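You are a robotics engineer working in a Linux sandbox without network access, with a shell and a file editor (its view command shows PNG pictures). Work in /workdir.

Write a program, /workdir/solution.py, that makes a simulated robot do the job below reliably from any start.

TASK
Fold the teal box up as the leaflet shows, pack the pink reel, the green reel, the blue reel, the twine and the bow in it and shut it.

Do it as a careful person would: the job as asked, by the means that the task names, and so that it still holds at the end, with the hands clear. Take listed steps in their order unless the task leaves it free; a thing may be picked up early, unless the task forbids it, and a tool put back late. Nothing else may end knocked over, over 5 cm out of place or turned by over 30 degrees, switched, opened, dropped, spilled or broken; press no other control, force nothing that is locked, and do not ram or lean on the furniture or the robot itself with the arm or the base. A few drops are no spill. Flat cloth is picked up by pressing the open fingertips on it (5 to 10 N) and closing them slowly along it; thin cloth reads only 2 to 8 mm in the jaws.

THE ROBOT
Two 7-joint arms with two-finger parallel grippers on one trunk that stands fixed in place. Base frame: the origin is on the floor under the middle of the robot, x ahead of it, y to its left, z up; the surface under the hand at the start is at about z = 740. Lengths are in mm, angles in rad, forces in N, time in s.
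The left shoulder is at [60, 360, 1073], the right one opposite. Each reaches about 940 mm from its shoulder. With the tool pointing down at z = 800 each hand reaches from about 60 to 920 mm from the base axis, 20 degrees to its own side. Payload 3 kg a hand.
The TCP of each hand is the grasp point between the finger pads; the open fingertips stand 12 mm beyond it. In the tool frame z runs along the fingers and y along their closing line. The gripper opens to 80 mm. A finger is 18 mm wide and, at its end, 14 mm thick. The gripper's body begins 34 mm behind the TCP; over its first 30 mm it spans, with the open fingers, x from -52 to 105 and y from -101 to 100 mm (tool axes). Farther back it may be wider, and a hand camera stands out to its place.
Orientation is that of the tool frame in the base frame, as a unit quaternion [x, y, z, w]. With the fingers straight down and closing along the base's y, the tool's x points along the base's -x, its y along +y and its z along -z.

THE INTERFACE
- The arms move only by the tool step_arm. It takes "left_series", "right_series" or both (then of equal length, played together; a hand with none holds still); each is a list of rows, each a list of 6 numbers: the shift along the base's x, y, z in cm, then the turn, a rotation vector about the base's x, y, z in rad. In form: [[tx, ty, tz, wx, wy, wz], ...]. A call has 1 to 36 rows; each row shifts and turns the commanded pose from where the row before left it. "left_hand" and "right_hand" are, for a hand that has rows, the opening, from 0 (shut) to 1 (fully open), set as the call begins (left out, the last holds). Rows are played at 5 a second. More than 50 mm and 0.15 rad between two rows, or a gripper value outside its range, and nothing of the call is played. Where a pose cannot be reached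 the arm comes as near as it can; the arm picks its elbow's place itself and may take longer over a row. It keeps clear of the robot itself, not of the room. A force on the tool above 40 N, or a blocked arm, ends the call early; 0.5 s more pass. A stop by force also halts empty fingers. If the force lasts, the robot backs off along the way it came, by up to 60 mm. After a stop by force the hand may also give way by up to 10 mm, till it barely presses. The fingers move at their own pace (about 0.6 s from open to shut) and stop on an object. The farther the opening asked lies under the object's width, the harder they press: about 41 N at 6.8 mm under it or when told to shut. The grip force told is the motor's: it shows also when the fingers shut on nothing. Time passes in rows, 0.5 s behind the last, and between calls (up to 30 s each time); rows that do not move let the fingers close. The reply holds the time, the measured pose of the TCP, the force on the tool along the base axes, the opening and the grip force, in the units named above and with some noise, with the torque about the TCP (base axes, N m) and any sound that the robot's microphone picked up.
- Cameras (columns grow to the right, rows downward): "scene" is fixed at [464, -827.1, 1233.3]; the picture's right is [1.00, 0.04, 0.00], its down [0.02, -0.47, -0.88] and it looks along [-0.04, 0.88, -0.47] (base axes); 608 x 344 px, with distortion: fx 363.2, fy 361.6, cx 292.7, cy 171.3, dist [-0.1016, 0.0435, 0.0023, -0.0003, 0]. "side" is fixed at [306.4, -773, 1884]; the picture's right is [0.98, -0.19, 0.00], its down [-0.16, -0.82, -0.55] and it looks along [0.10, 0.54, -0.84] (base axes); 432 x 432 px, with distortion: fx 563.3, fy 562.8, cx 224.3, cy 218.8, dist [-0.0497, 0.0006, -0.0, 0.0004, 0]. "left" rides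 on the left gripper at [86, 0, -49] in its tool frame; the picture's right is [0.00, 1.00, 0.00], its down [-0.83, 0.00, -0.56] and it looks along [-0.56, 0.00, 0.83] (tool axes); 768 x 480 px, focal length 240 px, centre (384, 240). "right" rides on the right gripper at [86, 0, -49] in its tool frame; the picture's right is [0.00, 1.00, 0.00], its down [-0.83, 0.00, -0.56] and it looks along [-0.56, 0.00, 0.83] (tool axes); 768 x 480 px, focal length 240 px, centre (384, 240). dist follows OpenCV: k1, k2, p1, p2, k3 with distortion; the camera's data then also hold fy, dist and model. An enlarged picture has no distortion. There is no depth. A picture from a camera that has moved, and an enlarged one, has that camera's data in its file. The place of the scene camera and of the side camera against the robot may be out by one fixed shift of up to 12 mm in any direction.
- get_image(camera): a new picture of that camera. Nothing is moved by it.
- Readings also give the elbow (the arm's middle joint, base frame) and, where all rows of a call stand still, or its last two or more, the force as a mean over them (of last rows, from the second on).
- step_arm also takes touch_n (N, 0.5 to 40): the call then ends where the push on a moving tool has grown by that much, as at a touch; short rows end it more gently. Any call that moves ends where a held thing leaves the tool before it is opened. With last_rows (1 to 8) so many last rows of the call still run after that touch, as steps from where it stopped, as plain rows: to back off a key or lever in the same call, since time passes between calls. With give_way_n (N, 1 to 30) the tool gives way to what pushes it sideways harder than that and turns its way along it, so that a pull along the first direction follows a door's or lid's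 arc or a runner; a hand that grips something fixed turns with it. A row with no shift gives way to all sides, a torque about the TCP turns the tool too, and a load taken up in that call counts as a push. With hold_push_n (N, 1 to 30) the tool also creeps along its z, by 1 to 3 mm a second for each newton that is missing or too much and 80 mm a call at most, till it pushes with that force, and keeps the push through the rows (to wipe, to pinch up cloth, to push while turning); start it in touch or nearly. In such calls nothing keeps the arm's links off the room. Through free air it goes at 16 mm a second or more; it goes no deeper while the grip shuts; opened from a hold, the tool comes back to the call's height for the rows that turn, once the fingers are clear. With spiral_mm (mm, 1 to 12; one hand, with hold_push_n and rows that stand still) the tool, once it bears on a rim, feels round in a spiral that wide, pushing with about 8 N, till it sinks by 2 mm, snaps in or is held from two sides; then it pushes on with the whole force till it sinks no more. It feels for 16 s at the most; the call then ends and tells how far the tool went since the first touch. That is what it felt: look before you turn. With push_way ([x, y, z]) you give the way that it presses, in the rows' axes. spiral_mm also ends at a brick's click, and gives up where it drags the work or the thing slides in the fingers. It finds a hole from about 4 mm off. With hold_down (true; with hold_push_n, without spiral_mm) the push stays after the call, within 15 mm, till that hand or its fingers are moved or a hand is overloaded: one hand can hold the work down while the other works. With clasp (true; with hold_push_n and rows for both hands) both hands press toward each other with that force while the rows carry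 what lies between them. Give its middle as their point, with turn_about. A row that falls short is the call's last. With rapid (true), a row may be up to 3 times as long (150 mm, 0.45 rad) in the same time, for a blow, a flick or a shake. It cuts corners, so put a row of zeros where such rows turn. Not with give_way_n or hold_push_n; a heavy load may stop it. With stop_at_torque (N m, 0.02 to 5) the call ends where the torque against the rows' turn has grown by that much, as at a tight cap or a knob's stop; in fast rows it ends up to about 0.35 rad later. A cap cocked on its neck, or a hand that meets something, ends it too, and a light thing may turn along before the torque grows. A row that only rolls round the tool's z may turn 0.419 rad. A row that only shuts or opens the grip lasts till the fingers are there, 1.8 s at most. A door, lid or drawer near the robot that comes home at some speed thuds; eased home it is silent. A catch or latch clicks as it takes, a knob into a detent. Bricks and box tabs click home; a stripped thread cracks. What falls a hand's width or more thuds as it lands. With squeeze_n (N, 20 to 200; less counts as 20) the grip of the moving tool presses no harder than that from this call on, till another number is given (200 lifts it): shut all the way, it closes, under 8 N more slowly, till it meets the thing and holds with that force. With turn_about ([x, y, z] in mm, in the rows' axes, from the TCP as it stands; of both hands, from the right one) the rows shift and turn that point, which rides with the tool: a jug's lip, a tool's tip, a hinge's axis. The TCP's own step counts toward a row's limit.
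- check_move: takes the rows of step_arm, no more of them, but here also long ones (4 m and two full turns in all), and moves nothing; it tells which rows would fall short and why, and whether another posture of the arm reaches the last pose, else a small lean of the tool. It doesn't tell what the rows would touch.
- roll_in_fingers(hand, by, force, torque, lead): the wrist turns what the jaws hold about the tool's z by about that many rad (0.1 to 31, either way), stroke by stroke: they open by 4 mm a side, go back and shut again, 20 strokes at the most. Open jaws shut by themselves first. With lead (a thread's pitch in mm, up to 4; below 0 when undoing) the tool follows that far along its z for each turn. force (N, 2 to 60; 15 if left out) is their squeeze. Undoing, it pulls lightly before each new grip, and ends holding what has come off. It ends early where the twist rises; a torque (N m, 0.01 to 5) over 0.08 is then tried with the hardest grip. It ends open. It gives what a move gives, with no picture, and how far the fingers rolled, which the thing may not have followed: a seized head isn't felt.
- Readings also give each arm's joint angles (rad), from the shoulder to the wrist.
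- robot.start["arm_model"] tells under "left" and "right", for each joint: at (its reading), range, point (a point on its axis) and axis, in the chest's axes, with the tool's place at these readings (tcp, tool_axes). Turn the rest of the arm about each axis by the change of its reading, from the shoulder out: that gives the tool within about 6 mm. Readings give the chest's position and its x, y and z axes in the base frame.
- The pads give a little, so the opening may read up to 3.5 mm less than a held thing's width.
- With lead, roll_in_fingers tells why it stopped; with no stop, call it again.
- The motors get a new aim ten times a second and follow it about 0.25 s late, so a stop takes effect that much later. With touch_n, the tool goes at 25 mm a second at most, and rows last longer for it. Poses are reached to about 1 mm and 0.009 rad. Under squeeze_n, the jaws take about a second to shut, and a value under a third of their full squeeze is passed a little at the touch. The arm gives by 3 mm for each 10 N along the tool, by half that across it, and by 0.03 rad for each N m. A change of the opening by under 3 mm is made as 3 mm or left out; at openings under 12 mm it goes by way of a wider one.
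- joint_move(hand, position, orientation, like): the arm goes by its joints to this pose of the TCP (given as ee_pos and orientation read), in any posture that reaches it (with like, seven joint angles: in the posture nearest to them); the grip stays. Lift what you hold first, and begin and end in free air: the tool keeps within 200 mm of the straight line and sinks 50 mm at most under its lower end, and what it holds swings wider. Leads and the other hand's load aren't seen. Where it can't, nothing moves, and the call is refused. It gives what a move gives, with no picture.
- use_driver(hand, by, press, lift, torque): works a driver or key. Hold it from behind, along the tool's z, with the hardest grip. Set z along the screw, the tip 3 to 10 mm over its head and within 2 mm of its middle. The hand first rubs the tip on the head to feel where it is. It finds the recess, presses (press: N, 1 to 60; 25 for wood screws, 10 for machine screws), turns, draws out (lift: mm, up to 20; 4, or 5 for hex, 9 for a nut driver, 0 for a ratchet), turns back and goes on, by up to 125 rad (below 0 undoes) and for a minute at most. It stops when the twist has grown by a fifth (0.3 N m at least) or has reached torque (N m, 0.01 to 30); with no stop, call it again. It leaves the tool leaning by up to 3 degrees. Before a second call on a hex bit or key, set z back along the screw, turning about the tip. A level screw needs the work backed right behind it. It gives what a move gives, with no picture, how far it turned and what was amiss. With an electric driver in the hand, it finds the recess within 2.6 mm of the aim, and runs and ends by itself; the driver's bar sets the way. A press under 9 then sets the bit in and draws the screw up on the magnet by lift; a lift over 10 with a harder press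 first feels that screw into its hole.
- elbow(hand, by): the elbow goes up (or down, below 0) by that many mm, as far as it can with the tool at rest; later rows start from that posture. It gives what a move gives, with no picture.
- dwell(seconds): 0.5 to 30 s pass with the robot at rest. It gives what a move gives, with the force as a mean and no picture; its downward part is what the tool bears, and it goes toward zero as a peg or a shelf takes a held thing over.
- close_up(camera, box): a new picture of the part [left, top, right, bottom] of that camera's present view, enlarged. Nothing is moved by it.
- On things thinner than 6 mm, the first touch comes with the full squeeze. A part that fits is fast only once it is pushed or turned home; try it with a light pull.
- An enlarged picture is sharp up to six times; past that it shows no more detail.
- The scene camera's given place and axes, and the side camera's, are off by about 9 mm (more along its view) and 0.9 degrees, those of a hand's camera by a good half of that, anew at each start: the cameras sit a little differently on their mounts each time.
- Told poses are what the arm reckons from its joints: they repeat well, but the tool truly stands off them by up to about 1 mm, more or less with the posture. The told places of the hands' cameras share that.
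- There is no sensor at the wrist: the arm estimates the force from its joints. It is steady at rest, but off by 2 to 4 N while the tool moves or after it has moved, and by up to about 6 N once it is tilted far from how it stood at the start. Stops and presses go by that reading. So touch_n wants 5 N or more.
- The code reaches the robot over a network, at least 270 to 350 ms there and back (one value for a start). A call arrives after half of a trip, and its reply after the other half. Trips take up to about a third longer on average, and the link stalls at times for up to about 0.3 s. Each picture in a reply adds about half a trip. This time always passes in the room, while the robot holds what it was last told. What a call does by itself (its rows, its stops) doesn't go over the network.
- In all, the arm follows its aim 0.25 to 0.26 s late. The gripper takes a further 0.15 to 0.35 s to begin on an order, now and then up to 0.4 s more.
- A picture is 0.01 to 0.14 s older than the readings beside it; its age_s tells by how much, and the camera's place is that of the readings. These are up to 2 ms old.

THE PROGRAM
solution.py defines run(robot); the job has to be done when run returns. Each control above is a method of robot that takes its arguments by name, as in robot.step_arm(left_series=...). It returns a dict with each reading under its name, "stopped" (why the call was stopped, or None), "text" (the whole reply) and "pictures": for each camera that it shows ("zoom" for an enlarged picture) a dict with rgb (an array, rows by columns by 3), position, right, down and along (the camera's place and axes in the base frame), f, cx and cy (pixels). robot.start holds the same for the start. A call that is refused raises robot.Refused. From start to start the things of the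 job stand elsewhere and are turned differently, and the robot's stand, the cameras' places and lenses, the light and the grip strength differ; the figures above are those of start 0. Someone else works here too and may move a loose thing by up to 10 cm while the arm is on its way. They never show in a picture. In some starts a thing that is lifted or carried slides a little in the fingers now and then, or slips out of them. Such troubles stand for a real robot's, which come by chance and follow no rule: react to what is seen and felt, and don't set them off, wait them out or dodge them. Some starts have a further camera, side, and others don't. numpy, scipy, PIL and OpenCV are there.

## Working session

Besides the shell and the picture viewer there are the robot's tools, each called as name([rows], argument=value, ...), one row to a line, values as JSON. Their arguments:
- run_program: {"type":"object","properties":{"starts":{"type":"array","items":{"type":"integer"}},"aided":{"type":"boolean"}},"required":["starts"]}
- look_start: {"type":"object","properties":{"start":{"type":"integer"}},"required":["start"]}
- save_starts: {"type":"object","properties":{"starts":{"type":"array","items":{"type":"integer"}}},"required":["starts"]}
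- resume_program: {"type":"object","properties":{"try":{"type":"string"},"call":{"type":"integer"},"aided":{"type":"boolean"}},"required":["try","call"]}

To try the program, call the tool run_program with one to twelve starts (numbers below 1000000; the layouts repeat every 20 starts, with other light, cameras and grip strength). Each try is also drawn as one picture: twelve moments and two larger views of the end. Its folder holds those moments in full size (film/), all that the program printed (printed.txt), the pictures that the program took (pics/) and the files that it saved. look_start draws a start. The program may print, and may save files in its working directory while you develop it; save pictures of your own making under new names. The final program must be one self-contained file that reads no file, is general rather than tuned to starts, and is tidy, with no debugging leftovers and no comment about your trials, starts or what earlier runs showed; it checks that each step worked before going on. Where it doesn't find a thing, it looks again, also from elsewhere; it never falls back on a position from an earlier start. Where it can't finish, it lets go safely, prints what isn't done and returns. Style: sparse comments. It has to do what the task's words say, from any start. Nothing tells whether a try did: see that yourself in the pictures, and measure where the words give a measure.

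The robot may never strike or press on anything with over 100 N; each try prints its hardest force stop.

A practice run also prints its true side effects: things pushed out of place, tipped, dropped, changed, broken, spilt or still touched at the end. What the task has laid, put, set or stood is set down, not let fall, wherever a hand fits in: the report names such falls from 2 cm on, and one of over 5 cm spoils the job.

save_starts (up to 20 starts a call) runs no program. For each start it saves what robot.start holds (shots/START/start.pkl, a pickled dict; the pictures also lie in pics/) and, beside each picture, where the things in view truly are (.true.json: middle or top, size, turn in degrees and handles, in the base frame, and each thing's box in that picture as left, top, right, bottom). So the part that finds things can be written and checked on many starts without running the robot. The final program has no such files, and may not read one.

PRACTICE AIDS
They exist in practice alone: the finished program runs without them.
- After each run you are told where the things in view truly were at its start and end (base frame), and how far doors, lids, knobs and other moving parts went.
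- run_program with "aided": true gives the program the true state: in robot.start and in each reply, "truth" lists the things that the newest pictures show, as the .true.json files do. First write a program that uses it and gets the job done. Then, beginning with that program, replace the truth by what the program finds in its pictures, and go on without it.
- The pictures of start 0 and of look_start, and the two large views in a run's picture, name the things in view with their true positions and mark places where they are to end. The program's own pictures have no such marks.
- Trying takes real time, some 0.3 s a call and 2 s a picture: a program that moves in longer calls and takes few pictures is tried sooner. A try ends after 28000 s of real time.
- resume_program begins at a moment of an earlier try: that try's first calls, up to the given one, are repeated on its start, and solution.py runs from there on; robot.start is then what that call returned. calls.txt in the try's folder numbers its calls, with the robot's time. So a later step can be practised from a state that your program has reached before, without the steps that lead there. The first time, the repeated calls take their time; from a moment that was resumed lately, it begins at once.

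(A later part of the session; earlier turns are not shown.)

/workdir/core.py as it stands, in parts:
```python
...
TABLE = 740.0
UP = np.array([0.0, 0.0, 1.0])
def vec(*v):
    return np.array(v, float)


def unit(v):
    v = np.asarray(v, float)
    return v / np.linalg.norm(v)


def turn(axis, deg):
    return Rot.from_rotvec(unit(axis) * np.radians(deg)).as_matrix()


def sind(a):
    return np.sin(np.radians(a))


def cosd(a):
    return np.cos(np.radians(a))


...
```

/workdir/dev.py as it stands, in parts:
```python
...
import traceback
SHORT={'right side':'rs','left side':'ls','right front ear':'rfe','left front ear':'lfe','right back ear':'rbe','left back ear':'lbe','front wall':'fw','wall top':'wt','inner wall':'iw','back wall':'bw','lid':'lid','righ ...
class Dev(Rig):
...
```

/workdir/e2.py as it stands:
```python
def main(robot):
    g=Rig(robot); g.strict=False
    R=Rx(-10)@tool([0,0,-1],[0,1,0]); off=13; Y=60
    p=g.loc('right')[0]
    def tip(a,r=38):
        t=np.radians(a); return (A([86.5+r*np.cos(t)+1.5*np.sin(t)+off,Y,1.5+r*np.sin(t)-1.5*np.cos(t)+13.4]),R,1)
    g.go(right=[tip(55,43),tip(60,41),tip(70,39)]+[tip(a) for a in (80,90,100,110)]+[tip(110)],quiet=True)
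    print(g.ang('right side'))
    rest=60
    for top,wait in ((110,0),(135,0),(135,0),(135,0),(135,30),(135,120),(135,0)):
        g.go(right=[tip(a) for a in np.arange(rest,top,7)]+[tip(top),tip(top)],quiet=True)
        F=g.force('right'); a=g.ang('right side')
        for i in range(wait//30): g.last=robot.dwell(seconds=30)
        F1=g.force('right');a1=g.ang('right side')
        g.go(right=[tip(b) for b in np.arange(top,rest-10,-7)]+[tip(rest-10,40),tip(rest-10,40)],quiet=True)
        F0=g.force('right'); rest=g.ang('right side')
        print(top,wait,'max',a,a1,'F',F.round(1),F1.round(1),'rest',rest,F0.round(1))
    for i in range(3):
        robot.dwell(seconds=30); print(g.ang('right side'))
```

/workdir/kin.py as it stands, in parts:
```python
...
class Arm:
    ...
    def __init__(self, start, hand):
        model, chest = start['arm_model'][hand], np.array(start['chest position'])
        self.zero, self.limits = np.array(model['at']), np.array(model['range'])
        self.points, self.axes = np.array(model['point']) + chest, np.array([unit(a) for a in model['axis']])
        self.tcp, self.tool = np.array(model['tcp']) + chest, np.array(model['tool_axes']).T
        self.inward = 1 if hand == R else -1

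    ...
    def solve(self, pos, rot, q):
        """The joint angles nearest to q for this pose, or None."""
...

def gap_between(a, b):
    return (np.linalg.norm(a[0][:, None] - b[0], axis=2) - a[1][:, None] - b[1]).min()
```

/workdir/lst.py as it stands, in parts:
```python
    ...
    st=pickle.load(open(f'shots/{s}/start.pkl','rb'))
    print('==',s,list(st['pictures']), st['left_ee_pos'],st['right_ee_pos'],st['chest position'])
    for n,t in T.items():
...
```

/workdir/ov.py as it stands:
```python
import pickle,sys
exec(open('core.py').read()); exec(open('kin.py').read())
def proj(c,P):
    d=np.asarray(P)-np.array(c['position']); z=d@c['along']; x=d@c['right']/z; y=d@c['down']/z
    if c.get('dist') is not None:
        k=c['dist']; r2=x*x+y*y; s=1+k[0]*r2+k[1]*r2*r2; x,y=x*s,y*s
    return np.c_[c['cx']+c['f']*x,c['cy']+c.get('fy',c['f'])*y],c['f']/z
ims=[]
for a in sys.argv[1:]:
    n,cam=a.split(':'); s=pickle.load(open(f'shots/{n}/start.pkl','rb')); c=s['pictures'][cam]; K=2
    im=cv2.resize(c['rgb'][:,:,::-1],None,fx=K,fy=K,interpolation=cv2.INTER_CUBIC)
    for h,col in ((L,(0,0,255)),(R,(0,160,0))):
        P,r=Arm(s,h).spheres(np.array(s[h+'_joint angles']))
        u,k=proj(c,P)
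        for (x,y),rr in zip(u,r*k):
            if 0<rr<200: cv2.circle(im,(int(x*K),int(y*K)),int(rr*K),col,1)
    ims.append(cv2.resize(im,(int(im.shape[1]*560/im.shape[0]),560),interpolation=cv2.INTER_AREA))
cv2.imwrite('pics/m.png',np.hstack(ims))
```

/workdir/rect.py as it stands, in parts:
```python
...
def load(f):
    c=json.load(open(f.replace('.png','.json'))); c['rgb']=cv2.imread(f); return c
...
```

View /workdir/pics/m.png

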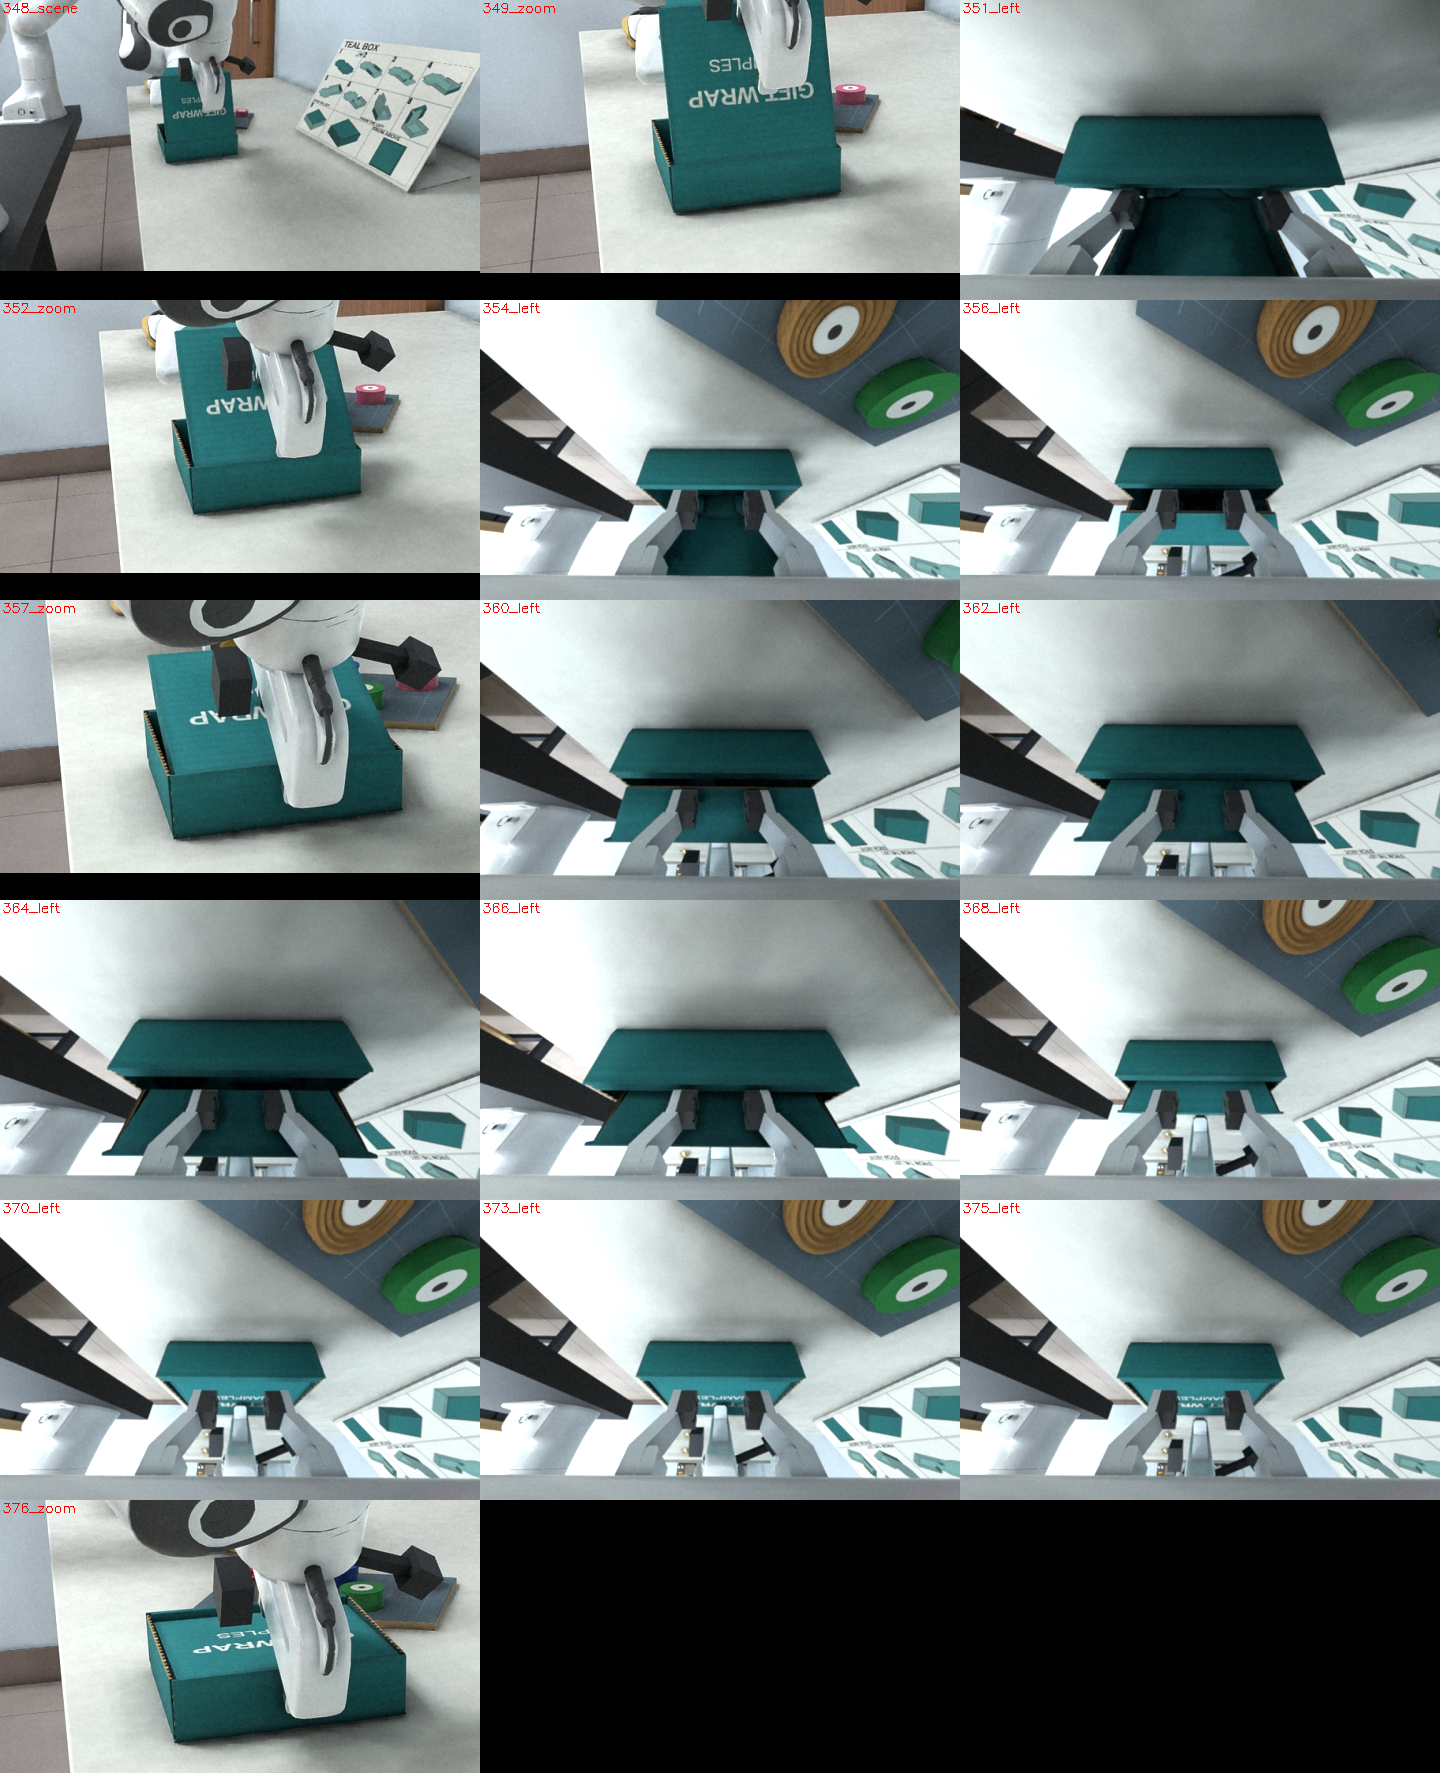

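View /workdir/pics/top.png

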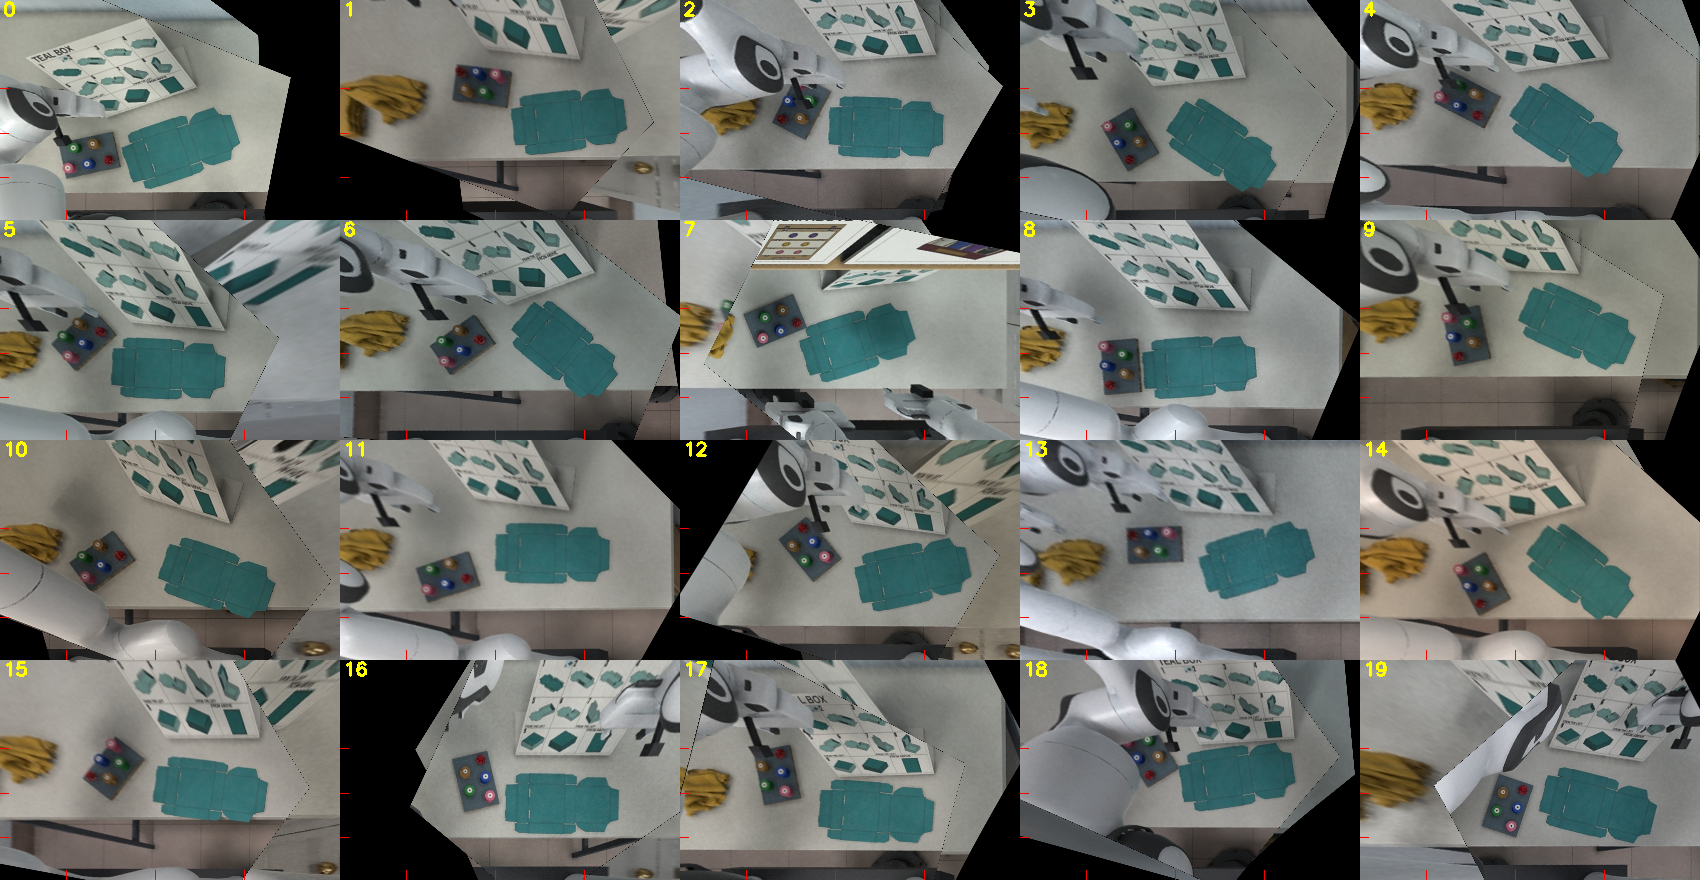

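```bash
cd /workdir && cat rect.py top.py && ls shots/3/pics && python3 - <<'E'
import json,glob
for n in range(20):
    T={}
    for f in glob.glob(f'shots/{n}/pics/*.true.json'):
        for t in json.load(open(f))['things']: T[t['name']]=t
    b=T['teal box']
    oth=[(k,[round(v) for v in t.get('centre',t.get('top',[]))][:2],t.get('size'),t.get('yaw')) for k,t in T.items() if not k.startswith('teal') and k not in('pink reel','green reel','blue reel','twine','bow','gift wrap work board')]
    print(n,b['centre'][:2],b['yaw'],T['teal box lid']['size'] if 'teal box lid' in T else None,T['bow']['size'] if 'bow' in T else None,str(oth)[:170])
E
```

```text
import cv2, json, numpy as np
def load(f):
    c=json.load(open(f.replace('.png','.json'))); c['rgb']=cv2.imread(f); return c
def proj(c,P):
    d=P-np.array(c['position'])
    x=d@np.array(c['right']);y=d@np.array(c['down']);z=d@np.array(c['along'])
    return np.stack([c['cx']+c['f']*x/z,c['cy']+c['f']*y/z],-1),z
def rect(c,o,u,v,w,h,s):
    g=np.mgrid[0:h,0:w].astype(float)
    P=o+g[1][...,None]*u/s+g[0][...,None]*v/s
    p,z=proj(c,P)
    return cv2.remap(c['rgb'],p[...,0].astype('f'),p[...,1].astype('f'),cv2.INTER_CUBIC)
import pickle,json,glob,cv2,numpy as np
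def projd(c,P):
    d=P-np.array(c['position']); z=d@np.array(c['along']); x=d@np.array(c['right'])/z; y=d@np.array(c['down'])/z
    k=c.get('dist',[0]*5); r=x*x+y*y; f=1+k[0]*r+k[1]*r*r+k[4]*r**3
    xd=x*f+2*k[2]*x*y+k[3]*(r+2*x*x); yd=y*f+k[2]*(r+2*y*y)+2*k[3]*x*y
    u=c['cx']+c['f']*xd; v=c['cy']+c.get('fy',c['f'])*yd
    u[z<1]=-1
    return u.astype('f'),v.astype('f')
ims=[]
for s in range(20):
    S=pickle.load(open(f'shots/{s}/start.pkl','rb'))
    g=np.mgrid[0:220,0:340].astype(float)
    P=np.stack([1100-g[0]*4.5,700-g[1]*4.5,g[0]*0+740],-1)
    out=None
    for cam in ('scene','side'):
        c=S['pictures'][cam]; u,v=projd(c,P)
        im=cv2.remap(np.ascontiguousarray(c['rgb'][...,::-1]),u,v,cv2.INTER_LINEAR)
        if out is None: out=im
        else:
            m=im.sum(2)>0; out[m]=im[m]
    for x in (300,500,700): cv2.line(out,(0,int((1100-x)/4.5)),(8,int((1100-x)/4.5)),(0,0,255),1)
    for y in (-400,0,400): cv2.line(out,(int((700-y)/4.5),210),(int((700-y)/4.5),220),(0,0,255),1)
    cv2.putText(out,str(s),(3,15),0,.6,(0,255,255),2); ims.append(out)
cv2.imwrite('pics/top.png',np.vstack([np.hstack(ims[i:i+5]) for i in range(0,20,5)]))
000_left.json
000_left.png
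000_left.true.json
000_right.json
000_right.png
000_right.true.json
000_scene.json
000_scene.png
000_scene.true.json
000_side.json
000_side.png
000_side.true.json
0 [425.0, -58.0] -162.0 None [44.0, 44.0, 19.0] [('box leaflet', [735, 32], [420.0, 193.0, 265.0], -72.0)]
1 [550.0, -258.0] -174.0 None [44.0, 44.0, 19.0] []Traceback (most recent call last):
  File "<stdin>", line 8, in <module>
KeyError: 'size'
```

```bash
cd /workdir && python3 - <<'E'
import cv2,numpy as np,json,glob
ims=[]
for n in range(20):
    im=cv2.imread(f'shots/{n}/pics/000_scene.png'); im=cv2.resize(im,(380,215),interpolation=cv2.INTER_AREA)
    cv2.putText(im,str(n),(3,15),0,.6,(0,255,255),2); ims.append(im)
cv2.imwrite('pics/m.png',np.vstack([np.hstack(ims[i:i+4]) for i in range(0,20,4)]))
for n in range(20):
    T={}
    for f in glob.glob(f'shots/{n}/pics/*.true.json'):
        for t in json.load(open(f))['things']: T[t['name']]=t
    b=T['teal box']; c=np.array(b['centre']); 
    d=lambda k: round(float(np.linalg.norm(np.array(T[k]['centre'])-c)[()]),0) if k in T else None
    oth=[(k,[round(v) for v in t.get('centre',t.get('top',[]))][:2],t.get('yaw')) for k,t in T.items() if not k.startswith('teal') and k not in('pink reel','green reel','blue reel','twine','bow','yellow t-shirt')]
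    print(n,b['centre'][:2],b['yaw'],d('teal box lid flap'),d('teal box inner wall'),d('teal box left side'),T['bow']['size'] if 'bow' in T else None,str(oth).replace('gift wrap work ','')[:170])
E
```

```text
0 [425.0, -58.0] -162.0 None 159.0 110.0 [44.0, 44.0, 19.0] [('box leaflet', [735, 32], -72.0), ('board', [412, 276], -168.0)]
1 [550.0, -258.0] -174.0 None 159.0 111.0 [44.0, 44.0, 19.0] [('board', [711, 55], -8.0)]
2 [528.0, -179.0] 178.0 None None 110.0 [44.0, 44.0, 19.0] [('board', [617, 121], 62.0)]
3 [490.0, -158.0] 146.0 None 159.0 110.0 [44.0, 44.0, 19.0] [('board', [483, 196], 121.0), ('box leaflet', [838, -109], -85.0)]
4 [536.0, -190.0] 147.0 None 159.0 110.0 [44.0, 44.0, 19.0] [('board', [634, 186], 153.0)]
5 [437.0, 6.0] 177.0 None None 110.0 [44.0, 44.0, 19.0] [('box leaflet', [716, -120], -96.0)]
6 [565.0, -247.0] 141.0 None None 111.0 [44.0, 44.0, 19.0] []
7 [539.0, -32.0] -163.0 None 158.0 111.0 [44.0, 44.0, 19.0] []
8 [421.0, -28.0] -175.0 None 159.0 109.0 [44.0, 44.0, 19.0] []
9 [642.0, -219.0] 156.0 None 158.0 110.0 [44.0, 44.0, 19.0] []
10 [490.0, -217.0] 161.0 None 159.0 111.0 [44.0, 44.0, 19.0] [('board', [542, 225], -143.0), ('box leaflet', [868, -169], -107.0)]
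11 [591.0, -224.0] 178.0 None 158.0 110.0 [44.0, 44.0, 19.0] [('board', [487, 164], -162.0)]
12 [465.0, -273.0] -168.0 None None 110.0 [44.0, 44.0, 19.0] [('board', [585, 117], -50.0), ('box leaflet', [773, -290], -97.0)]
13 [546.0, -307.0] -163.0 None 159.0 110.0 [44.0, 44.0, 19.0] [('board', [627, 81], 2.0), ('box leaflet', [867, -245], -93.0)]
14 [537.0, -229.0] 143.0 None 158.0 111.0 [44.0, 44.0, 19.0] []
15 [523.0, -173.0] 173.0 None 159.0 111.0 [44.0, 44.0, 19.0] [('box leaflet', [845, -255], -90.0), ('board', [612, 193], 52.0)]
16 [442.0, -223.0] 179.0 None None 110.0 [44.0, 44.0, 19.0] [('board', [539, 92], -77.0)]
17 [420.0, -117.0] 176.0 None None 109.0 [44.0, 44.0, 19.0] [('box leaflet', [674, -229], -88.0), ('board', [575, 247], -78.0)]
18 [565.0, -206.0] -171.0 None 159.0 109.0 [44.0, 44.0, 19.0] [('box leaflet', [822, -312], -86.0)]
19 [437.0, -295.0] 166.0 None None 110.0 [44.0, 44.0, 19.0] [('box leaflet', [743, -363], -99.0), ('board', [422, 39], -109.0)]
```

View /workdir/pics/m.png

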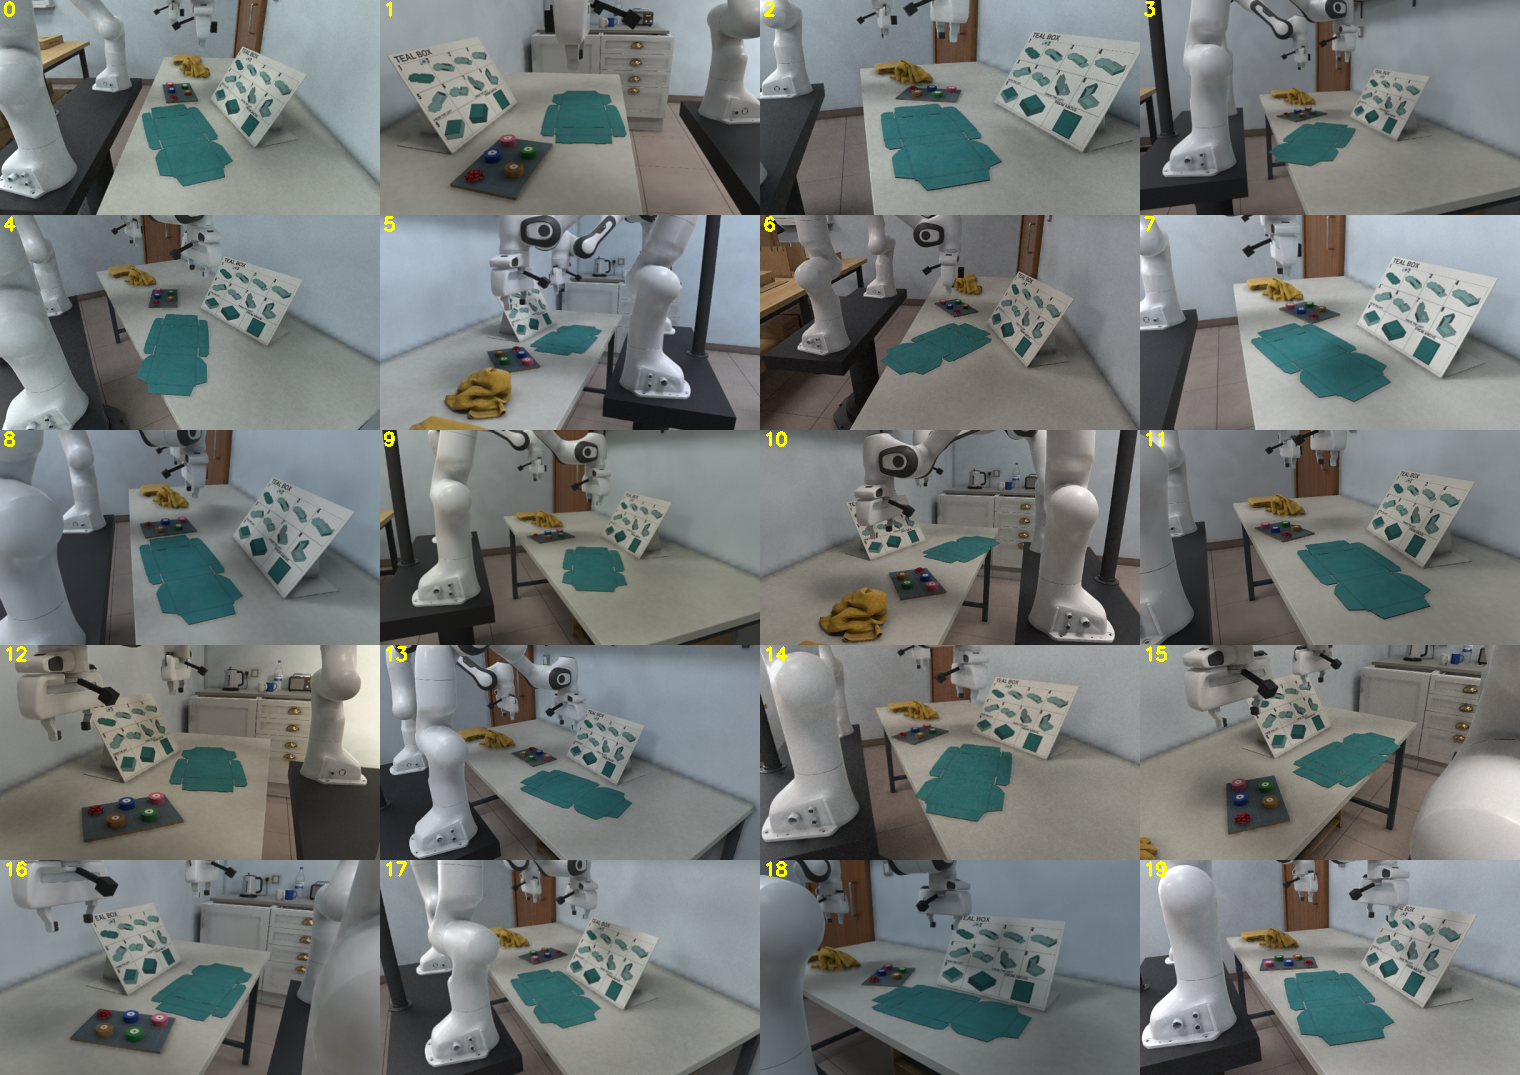

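```bash
cd /workdir
python3 - <<'E'
import cv2,numpy as np,pickle
ims=[]
for n in (0,1,3,6,12,18):
    S=pickle.load(open(f'shots/{n}/start.pkl','rb'))
    for h in ('left','right'):
        im=cv2.resize(S['pictures'][h]['rgb'][...,::-1].copy(),(400,250),interpolation=cv2.INTER_AREA)
        cv2.putText(im,f"{n}{h[0]} {np.round(S[h+'_ee_pos'])}",(3,15),0,.5,(0,0,255),1); ims.append(im)
cv2.imwrite('pics/m.png',np.vstack([np.hstack(ims[i:i+4]) for i in range(0,12,4)]))
for n in range(20):
    S=pickle.load(open(f'shots/{n}/start.pkl','rb')); c=S['pictures']['left']
    print(n,np.round(S['left_ee_pos']),np.round(S['right_ee_pos']),S['left_orientation'],c['f'],c['cx'],c['cy'],c['rgb'].shape,c.get('dist'),S['pictures']['right']['f'],S['chest position'])
print(c.keys())
E
```

```text
0 [ 380.  421. 1079.] [ 513.   -2. 1063.] [0.0, 1.0, 0.0, 0.0] 240.0 384.0 240.0 (480, 768, 3) None 240.0 [0.0, 0.1, 1073.0]
1 [ 533.  128. 1024.] [ 598. -251. 1035.] [0.0, 1.0, 0.0, 0.0] 240.0 384.0 240.0 (480, 768, 3) None 240.0 [-0.2, -0.1, 1073.0]
2 [461. 254. 978.] [ 573. -241. 1010.] [-0.001, 1.0, 0.0, 0.0] 240.0 384.0 240.0 (480, 768, 3) None 240.0 [0.2, 0.0, 1072.9]
3 [ 488.  250. 1001.] [ 600. -107. 1068.] [-0.001, 1.0, 0.0, 0.001] 240.0 384.0 240.0 (480, 768, 3) None 240.0 [-0.2, -0.1, 1073.1]
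4 [ 513.  291. 1061.] [ 593. -242. 1047.] [-0.001, 1.0, 0.001, -0.001] 240.0 384.0 240.0 (480, 768, 3) None 240.0 [-0.1, 0.1, 1073.0]
5 [ 438.  500. 1011.] [483. -43. 983.] [-0.001, 1.0, 0.0, 0.0] 240.0 384.0 240.0 (480, 768, 3) None 240.0 [-0.0, -0.1, 1073.0]
6 [ 508.  248. 1069.] [ 567. -294. 1000.] [0.0, 1.0, 0.0, 0.0] 240.0 384.0 240.0 (480, 768, 3) None 240.0 [-0.1, -0.0, 1073.0]
7 [ 510.  370. 1079.] [483. -50. 991.] [-0.001, 1.0, 0.0, 0.0] 240.0 384.0 240.0 (480, 768, 3) None 240.0 [0.0, -0.0, 1073.0]
8 [ 510.  454. 1007.] [483.  46. 974.] [0.0, 1.0, 0.0, 0.001] 240.0 384.0 240.0 (480, 768, 3) None 240.0 [-0.1, -0.0, 1073.1]
9 [ 503.  238. 1078.] [ 643. -211. 1011.] [-0.001, 1.0, 0.0, 0.0] 240.0 384.0 240.0 (480, 768, 3) None 240.0 [0.0, 0.1, 1072.9]
10 [584. 376. 974.] [ 672. -194. 1078.] [0.0, 1.0, 0.0, 0.001] 240.0 384.0 240.0 (480, 768, 3) None 240.0 [-0.0, 0.1, 1073.0]
11 [ 557.  265. 1020.] [ 563. -126. 1054.] [0.0, 1.0, 0.0, 0.0] 240.0 384.0 240.0 (480, 768, 3) None 240.0 [-0.0, -0.1, 1073.0]
12 [631. 244. 998.] [ 580. -246. 1041.] [0.0, 1.0, 0.0, 0.0] 240.0 384.0 240.0 (480, 768, 3) None 240.0 [0.1, -0.1, 1072.8]
13 [518. 145. 990.] [ 614. -270. 1020.] [0.0, 1.0, 0.0, 0.0] 240.0 384.0 240.0 (480, 768, 3) None 240.0 [0.1, -0.1, 1073.0]
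14 [ 478.  228. 1060.] [ 517. -194.  979.] [0.0, 1.0, 0.0, 0.0] 240.0 384.0 240.0 (480, 768, 3) None 240.0 [0.1, 0.0, 1073.0]
15 [ 537.  261. 1041.] [ 647. -175. 1030.] [-0.002, 1.0, 0.0, 0.0] 240.0 384.0 240.0 (480, 768, 3) None 240.0 [0.0, -0.1, 1073.0]
16 [ 546.  226. 1059.] [ 465. -253. 1082.] [0.0, 1.0, 0.0, 0.0] 240.0 384.0 240.0 (480, 768, 3) None 240.0 [-0.1, -0.1, 1073.1]
17 [ 546.  323. 1061.] [ 588. -114. 1050.] [-0.001, 1.0, 0.0, 0.001] 240.0 384.0 240.0 (480, 768, 3) None 240.0 [0.0, -0.1, 1073.0]
18 [543. 322. 983.] [ 641. -206.  992.] [-0.001, 1.0, 0.0, 0.0] 240.0 384.0 240.0 (480, 768, 3) None 240.0 [0.1, -0.1, 1073.1]
19 [ 557.  145. 1015.] [ 588. -373.  989.] [-0.001, 1.0, 0.0, -0.001] 240.0 384.0 240.0 (480, 768, 3) None 240.0 [0.1, -0.0, 1072.9]
dict_keys(['position', 'right', 'down', 'along', 'f', 'cx', 'cy', 'age_s', 'rgb'])
```

View /workdir/pics/m.png

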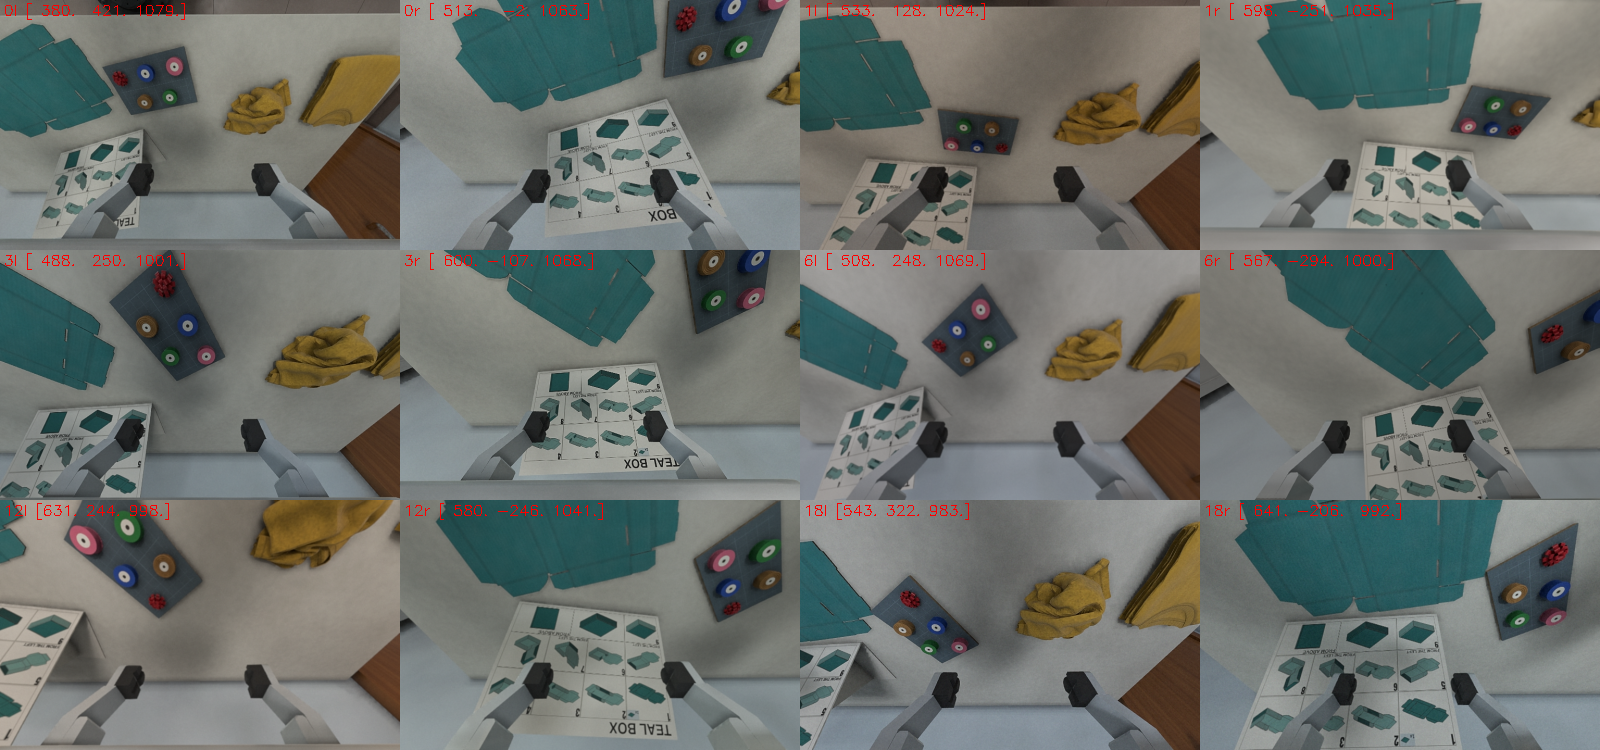

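```bash
cd /workdir && mkdir -p old && mv e1.py e2.py e3.py lib.py r1.py lst.py geo.py ov.py steps_059.py old/ && cp core.py steps.py dev.py old/ && cat > vis.py <<'E'


CARD = 3.0
ANGLES = ['front', 'top', 'inner', 'back', 'lid', 'flap'] + [
    (kind, s) for s in (1, -1) for kind in ('side', 'front ear', 'back ear', 'wing')]


def mirrored(half):
    return half + [(-x, y) for x, y in half[::-1]]


def blank():
    """Each panel's parent, a point of its crease, the way it points and its outline, all lying flat."""
    wing = [(82.6 + 36.4 * sind(a), 178 - 43 * cosd(a)) for a in range(0, 91, 15)] + [(119, 259), (82.6, 273)]
    panels = {
        'base': (None, (0, 0), (0, 1), mirrored([(86.5, -81.5), (86.5, 81.5)])),
        'front': ('base', (0, -81.5), (0, -1), mirrored([(88, -81.5), (88, -128.5)])),
        'top': ('front', (0, -128.5), (0, -1), mirrored([(86, -128.5), (86, -135.6)])),
        'inner': ('top', (0, -135.6), (0, -1),
                  mirrored([(84, -135.6), (81, -182), (64, -182), (62, -185), (34, -185), (32, -182)])),
        'back': ('base', (0, 81.5), (0, 1), mirrored([(85, 81.5), (85, 128.9)])),
        'lid': ('back', (0, 128.9), (0, 1), mirrored([(82.6, 128.9), (82.6, 281)])),
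        'flap': ('lid', (0, 281), (0, 1), mirrored([(75, 281), (63, 319)]))}
    for s in (1, -1):
        for kind, parent, crease, out, outline in (
                ('side', 'base', (86.5, 0), (1, 0), [(86.5, -78), (133.6, -78), (133.6, 78), (86.5, 78)]),
                ('front ear', ('side', s), (0, -78), (0, -1), [(90, -78), (90, -139), (122, -139), (131.5, -119), (131.5, -78)]),
                ('back ear', ('side', s), (0, 78), (0, 1), [(90, 78), (90, 131), (120, 131), (131.5, 112), (131.5, 78)]),
                ('wing', 'lid', (82.6, 0), (1, 0), wing)):
            panels[kind, s] = (parent, *[np.array(v, float) * (s, 1) for v in (crease, out, outline)])
    return panels


class Box:
    """The carton's place on the table and the angle of each crease."""

    PANELS = blank()

    def __init__(self, pose=(0, 0, 0), angles=None):
        self.pose = np.array(pose, float)
        self.angles = dict(angles or dict.fromkeys(ANGLES, 0.0))

    def frames(self):
        """For each panel the rotation and shift from the flat blank's plane to the base frame."""
        frames = {'base': (turn(UP, self.pose[2]), vec(*self.pose[:2], TABLE + CARD / 2))}
        for name, (parent, crease, out, _) in self.PANELS.items():
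            if parent:
                rot, shift = frames[parent]
                bent, crease = rot @ turn((out[1], -out[0], 0), self.angles[name]), vec(*crease, 0)
                frames[name] = bent, shift + (rot - bent) @ crease
        return frames

    def faces(self):
        """The outlines of both faces of each panel."""
        return [np.c_[self.PANELS[name][3], np.full(len(self.PANELS[name][3]), z)] @ rot.T + shift
                for name, (rot, shift) in self.frames().items() for z in (-CARD / 2, CARD / 2)]

    def placed(self, owner, points):
        """Points of the flat blank, each on the panel with that number, in the base frame."""
        rots, shifts = map(np.array, zip(*self.frames().values()))
        return np.einsum('nij,nj->ni', rots[owner], points) + shifts[owner]


def edge_points(spacing=5.0):
    """Points along all panel outlines: the panel's number, the point, the way along and the way out."""
    found = []
    for number, (*_, outline) in enumerate(Box.PANELS.values()):
        corners = np.c_[outline, np.zeros(len(outline))]
        ahead = np.roll(corners, -1, 0)
        sense = np.sign(np.cross(corners, ahead)[:, 2].sum())
        for a, b in zip(corners, ahead):
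            count, along = int(round(np.linalg.norm(b - a) / spacing)) - 1, unit(b - a)
            found += [(number, a + (b - a) * (k + 1) / (count + 1), along, sense * np.cross(along, UP))
                      for k in range(count)]
    return [np.array(column) for column in zip(*found)]


EDGES = edge_points()


class View:
    """One picture of a hand camera. `mount` is the camera's offset from its told place, which all its views share."""

    def __init__(self, picture, mount, spheres):
        self.told = np.array(picture['position']), np.c_[picture['right'], picture['down'], picture['along']]
        self.focal, self.middle = picture['f'], vec(picture['cx'], picture['cy']) - 0.5
        self.mount = mount
        self.rgb = cv2.GaussianBlur(picture['rgb'].astype(np.float32), (0, 0), 0.8)
        red, green, blue = cv2.split(self.rgb)
        self.red = red
        self.teal = (np.minimum(green, blue) - red) / (np.maximum(green, blue) + 4)
        self.open = self.not_behind(*spheres)

    def camera(self):
        place, axes = self.told
        return place + axes @ self.mount[:3], axes @ Rot.from_rotvec(np.radians(self.mount[3:])).as_matrix()

    def project(self, points):
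        place, axes = self.camera()
        local = (points - place) @ axes
        return self.middle + self.focal * local[..., :2] / np.maximum(local[..., 2:], 10)

    def rays(self, pixels):
        local = np.concatenate([(pixels - self.middle) / self.focal, np.ones_like(pixels[..., :1])], -1)
        return local @ self.camera()[1].T

    def on_level(self, pixels, height):
        """Where the pixels' rays meet the level plane that high over the table."""
        place, rays = self.camera()[0], self.rays(np.asarray(pixels, float))
        return place + rays * (TABLE + height - place[2]) / np.minimum(rays[..., 2:], -0.05)

    def not_behind(self, centres, radii):
        """The pixels that none of the robot's spheres covers."""
        rows, columns = self.red.shape
        rays = self.rays(np.stack(np.meshgrid(np.arange(1.5, columns, 4), np.arange(1.5, rows, 4)), -1))
        centres = centres - self.camera()[0]
        depth = rays / np.linalg.norm(rays, axis=-1, keepdims=True) @ centres.T
        covered = ((depth > 0) & ((centres ** 2).sum(1) - depth ** 2 < radii ** 2)).any(-1)
        covered[-8:] = True
        return cv2.resize((~covered).astype(np.uint8), (columns, rows), interpolation=cv2.INTER_NEAREST)

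    def draw(self, outlines, shrink=1):
        mask = np.zeros(self.red[::shrink, ::shrink].shape, np.uint8)
        for outline in outlines:
            cv2.fillPoly(mask, [np.round(self.project(outline) * 16 / shrink).astype(np.int32)], 1, shift=4)
        return mask


def sample(image, pixels):
    pixels = pixels.astype(np.float32).reshape(len(pixels), -1, 2)
    return cv2.remap(image.astype(np.float32), pixels[..., 0], pixels[..., 1], cv2.INTER_LINEAR)


def match_outline(view, box, reach):
    """Pairs the box's outline in the view with teal edges within `reach` pixels. Gives the pairs and how many were tried."""
    owner, points, along, out = EDGES
    middle, ahead, outer, upper = [view.project(box.placed(owner, points + shift)) for shift in (0, along, out, UP)]
    normal = (ahead - middle)[:, ::-1] * (1, -1)
    normal /= np.linalg.norm(normal, axis=1, keepdims=True) + 1e-9
    normal *= np.sign(((outer - middle) * normal).sum(1))[:, None]
    face = CARD / 2 * np.sign(((upper - middle) * normal).sum(1))[:, None]
    pixels = middle + (upper - middle) * face
    points = points + face * UP

    def across(image, steps):
        return sample(image, pixels[:, None] + np.asarray(steps)[:, None] * normal[:, None])

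    drawn = view.draw(box.faces())
    tried = (across(drawn, (2.5, 4, 6)).max(1) < 0.3) & (across(drawn, (-3, -5)).min(1) > 0.7) & (across(view.open, (-5, 0, 5)).min(1) > 0.9)
    steps = np.arange(-reach - 3, reach + 3.1, 0.5)
    teal, red = across(view.teal, steps), across(view.red, steps)
    rise = red[:, 7:-5] - red[:, 5:-7]
    edge = (teal[:, :-12] > TEAL) & (teal[:, 12:] < TEAL) & (across(view.open, steps[6:-6]) > 0.9)
    best = (edge * rise / (1 + (steps[6:-6] / reach) ** 2)).argmax(1).clip(1, rise.shape[1] - 2)
    before, peak, after = (rise[np.arange(len(best)), best + k] for k in (-1, 0, 1))
    offset = steps[best + 6] + 0.25 * np.clip((after - before) / np.maximum(2 * peak - before - after, 1e-3), -1, 1)
    found = tried & edge[np.arange(len(best)), best] & (peak > 3)
    return (owner[found], points[found], (pixels + offset[:, None] * normal)[found], normal[found]), tried.sum()


TEAL = 0.36


def fit_box(views, box, slack, mounts=(), reaches=(12, 6, 3, 3)):
    """Fits the pose, the angles in `slack` (name: spread) and the camera mounts to the views.
    Gives the fitted box and the share of its outline that the views confirm."""
    names = list(slack)
    first = np.r_[box.pose, [box.angles[n] for n in names], np.zeros(6 * len(mounts))]
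    spread = np.r_[10, 10, 5, list(slack.values()), [5, 5, 5, 0.6, 0.6, 0.6] * len(mounts)]

    def unpack(values):
        for mount, part in zip(mounts, values[3 + len(names):].reshape(-1, 6)):
            mount[:] = part
        return Box(values[:3], {**box.angles, **dict(zip(names, values[3:]))})

    def misses(values):
        now = unpack(values)
        return np.concatenate([((view.project(now.placed(owner, points)) - pixels) * normal).sum(1)
                               for view, ((owner, points, pixels, normal), _) in zip(views, pairs)])

    values = first.copy()
    for reach in reaches:
        pairs = [match_outline(view, unpack(values), reach) for view in views]
        miss = misses(values)
        slope = np.array([(misses(values + 0.01 * e) - miss) / 0.01 for e in np.eye(len(values))]).T
        step = np.zeros(len(values))
        for scale in (1, 0.5, 0.3, 0.2, 0.2):
            weighted = slope.T * 0.25 / (1 + ((miss + slope @ step) / (scale * reach)) ** 2)
            step = np.linalg.solve(weighted @ slope + np.diag(spread ** -2.0), (first - values) / spread ** 2 - weighted @ miss)
        values += step
    tried = sum(count for _, count in pairs)
    return unpack(values), (np.abs(misses(values)) < 1.8).sum() / max(tried, 40)


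def search_box(view, angles):
    """The box with these angles that best covers one of the large teal patches."""
    count, labels, stats, _ = cv2.connectedComponentsWithStats(((view.teal > TEAL) & (view.open > 0)).astype(np.uint8))
    shown, best = view.open[::4, ::4], (0, None)

    def middle(mask):
        return view.on_level(4 * np.argwhere(mask).mean(0)[::-1], 0)[:2]

    for label in 1 + np.argsort(-stats[1:, cv2.CC_STAT_AREA])[:2]:
        patch = labels[::4, ::4] == label
        for yaw in range(0, 360, 8) if patch.sum() > 100 else ():
            box = Box((*middle(patch), yaw), angles)
            for _ in range(4):
                drawn = (view.draw(box.faces(), 4) & shown) > 0
                overlap = (drawn & patch).sum() / (drawn | patch).sum()
                if overlap > best[0]:
                    best = overlap, Box(box.pose, angles)
                if drawn.any():
                    box.pose[:2] += middle(patch) - middle(drawn)
    return best[1]
E
python3 - <<'E'
s=open('kin.py').read()
s=s.replace('''def gap_between(a, b):''','''def finger_spheres(pos, rot, gap):
    spots = [(0, s * (gap / 2 + y), z, r) for s in (1, -1) for y, z, r in ((6, 3, 16), (12, -12, 19), (16, -27, 22))]
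    return np.array([pos + rot @ vec(*p) for *p, _ in spots]), np.array([r for *_, r in spots], float)


def gap_between(a, b):''')
open('kin.py','w').write(s)
E
cat > t1.py <<'E'
import pickle,json,glob,time
for f in ('core','kin','vis'): exec(open(f+'.py').read())
np.set_printoptions(precision=1,suppress=True,linewidth=170)
for n in range(0,20,2):
    S=pickle.load(open(f'shots/{n}/start.pkl','rb'))
    T={t['name']:t for f in glob.glob(f'shots/{n}/pics/*.true.json') for t in json.load(open(f))['things']}
    h=R; pos=np.array(S[h+'_ee_pos']); rot=Rot.from_quat(S[h+'_orientation']).as_matrix()
    t=time.process_time()
    m=np.zeros(6); v=View(S['pictures'][h],m,finger_spheres(pos,rot,80)); t1=time.process_time()
    b=search_box(v,None); t2=time.process_time()
    b2,q=fit_box([v],b,{},[m],(16,12,8,5,3,3)); t3=time.process_time()
    tb=T['teal box']; tr=np.r_[tb['centre'][:2],tb['yaw']%360]
    print(n,b.pose-tr,b2.pose-tr,round(q,2),m,np.round([t1-t,t2-t1,t3-t2],2))
E
python3 t1.py
```

```text
0 [ 0.3 -2.4  2. ] [ 0.3 -0.8  0.5] 0.98 [-0.4 -0.5  0.7  0.2 -0.1 -0.1] [0.  0.2 0.1]
2 [-8.1 -2.6 -2. ] [-4.3 -0.7 -0.3] 0.94 [-0.5 -0.8 -0.6  0.3  0.2  0.1] [0.  0.2 0.1]
4 [-14.1 -10.1  -3. ] [-3.5 -2.5  0.4] 0.99 [-1.9 -2.8 -0.7 -0.1 -0.1 -0.1] [0.  0.2 0.1]
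6 [-75.3 -93.5 179. ] [ -81.1 -101.7  176.4] 0.32 [ 2.1  1.2  0.8 -0.2  0.2  0.1] [0.  0.2 0.1]
8 [-10.3  -5.6  -1. ] [-3.8 -2.8 -0.2] 0.98 [-0.7 -0.4 -2.3  0.1 -0.2 -0.1] [0.  0.5 0.1]
10 [ 16.3 -19.6  -9. ] [  7.4 -10.1   1.4] 0.97 [-2.4  5.7 -4.4 -0.2 -0.4 -0.2] [0.  0.2 0.1]
12 [-1.1 -2.9  0. ] [-6.6  1.3  0.8] 0.93 [-1.1 -0.2  2.8 -0.1  0.1  0.1] [0.  0.2 0.1]
14 [-76.1 -96.1 177. ] [ -78.8 -102.3  176.3] 0.33 [ 1.6 -0.5  1.9  0.1  0.2  0.1] [0.  0.3 0.1]
16 [12.1 -3.4 -3. ] [10.9 -3.4 -0.7] 0.99 [-0.   5.3 -7.2 -0.2  0.3  0.2] [0.  0.2 0.1]
18 [ 1.9 -1.   3. ] [ 5.8  0.5 -0.4] 0.95 [-0.4 -0.5 -1.   0.1  0.1  0. ] [0.  0.5 0.1]
```

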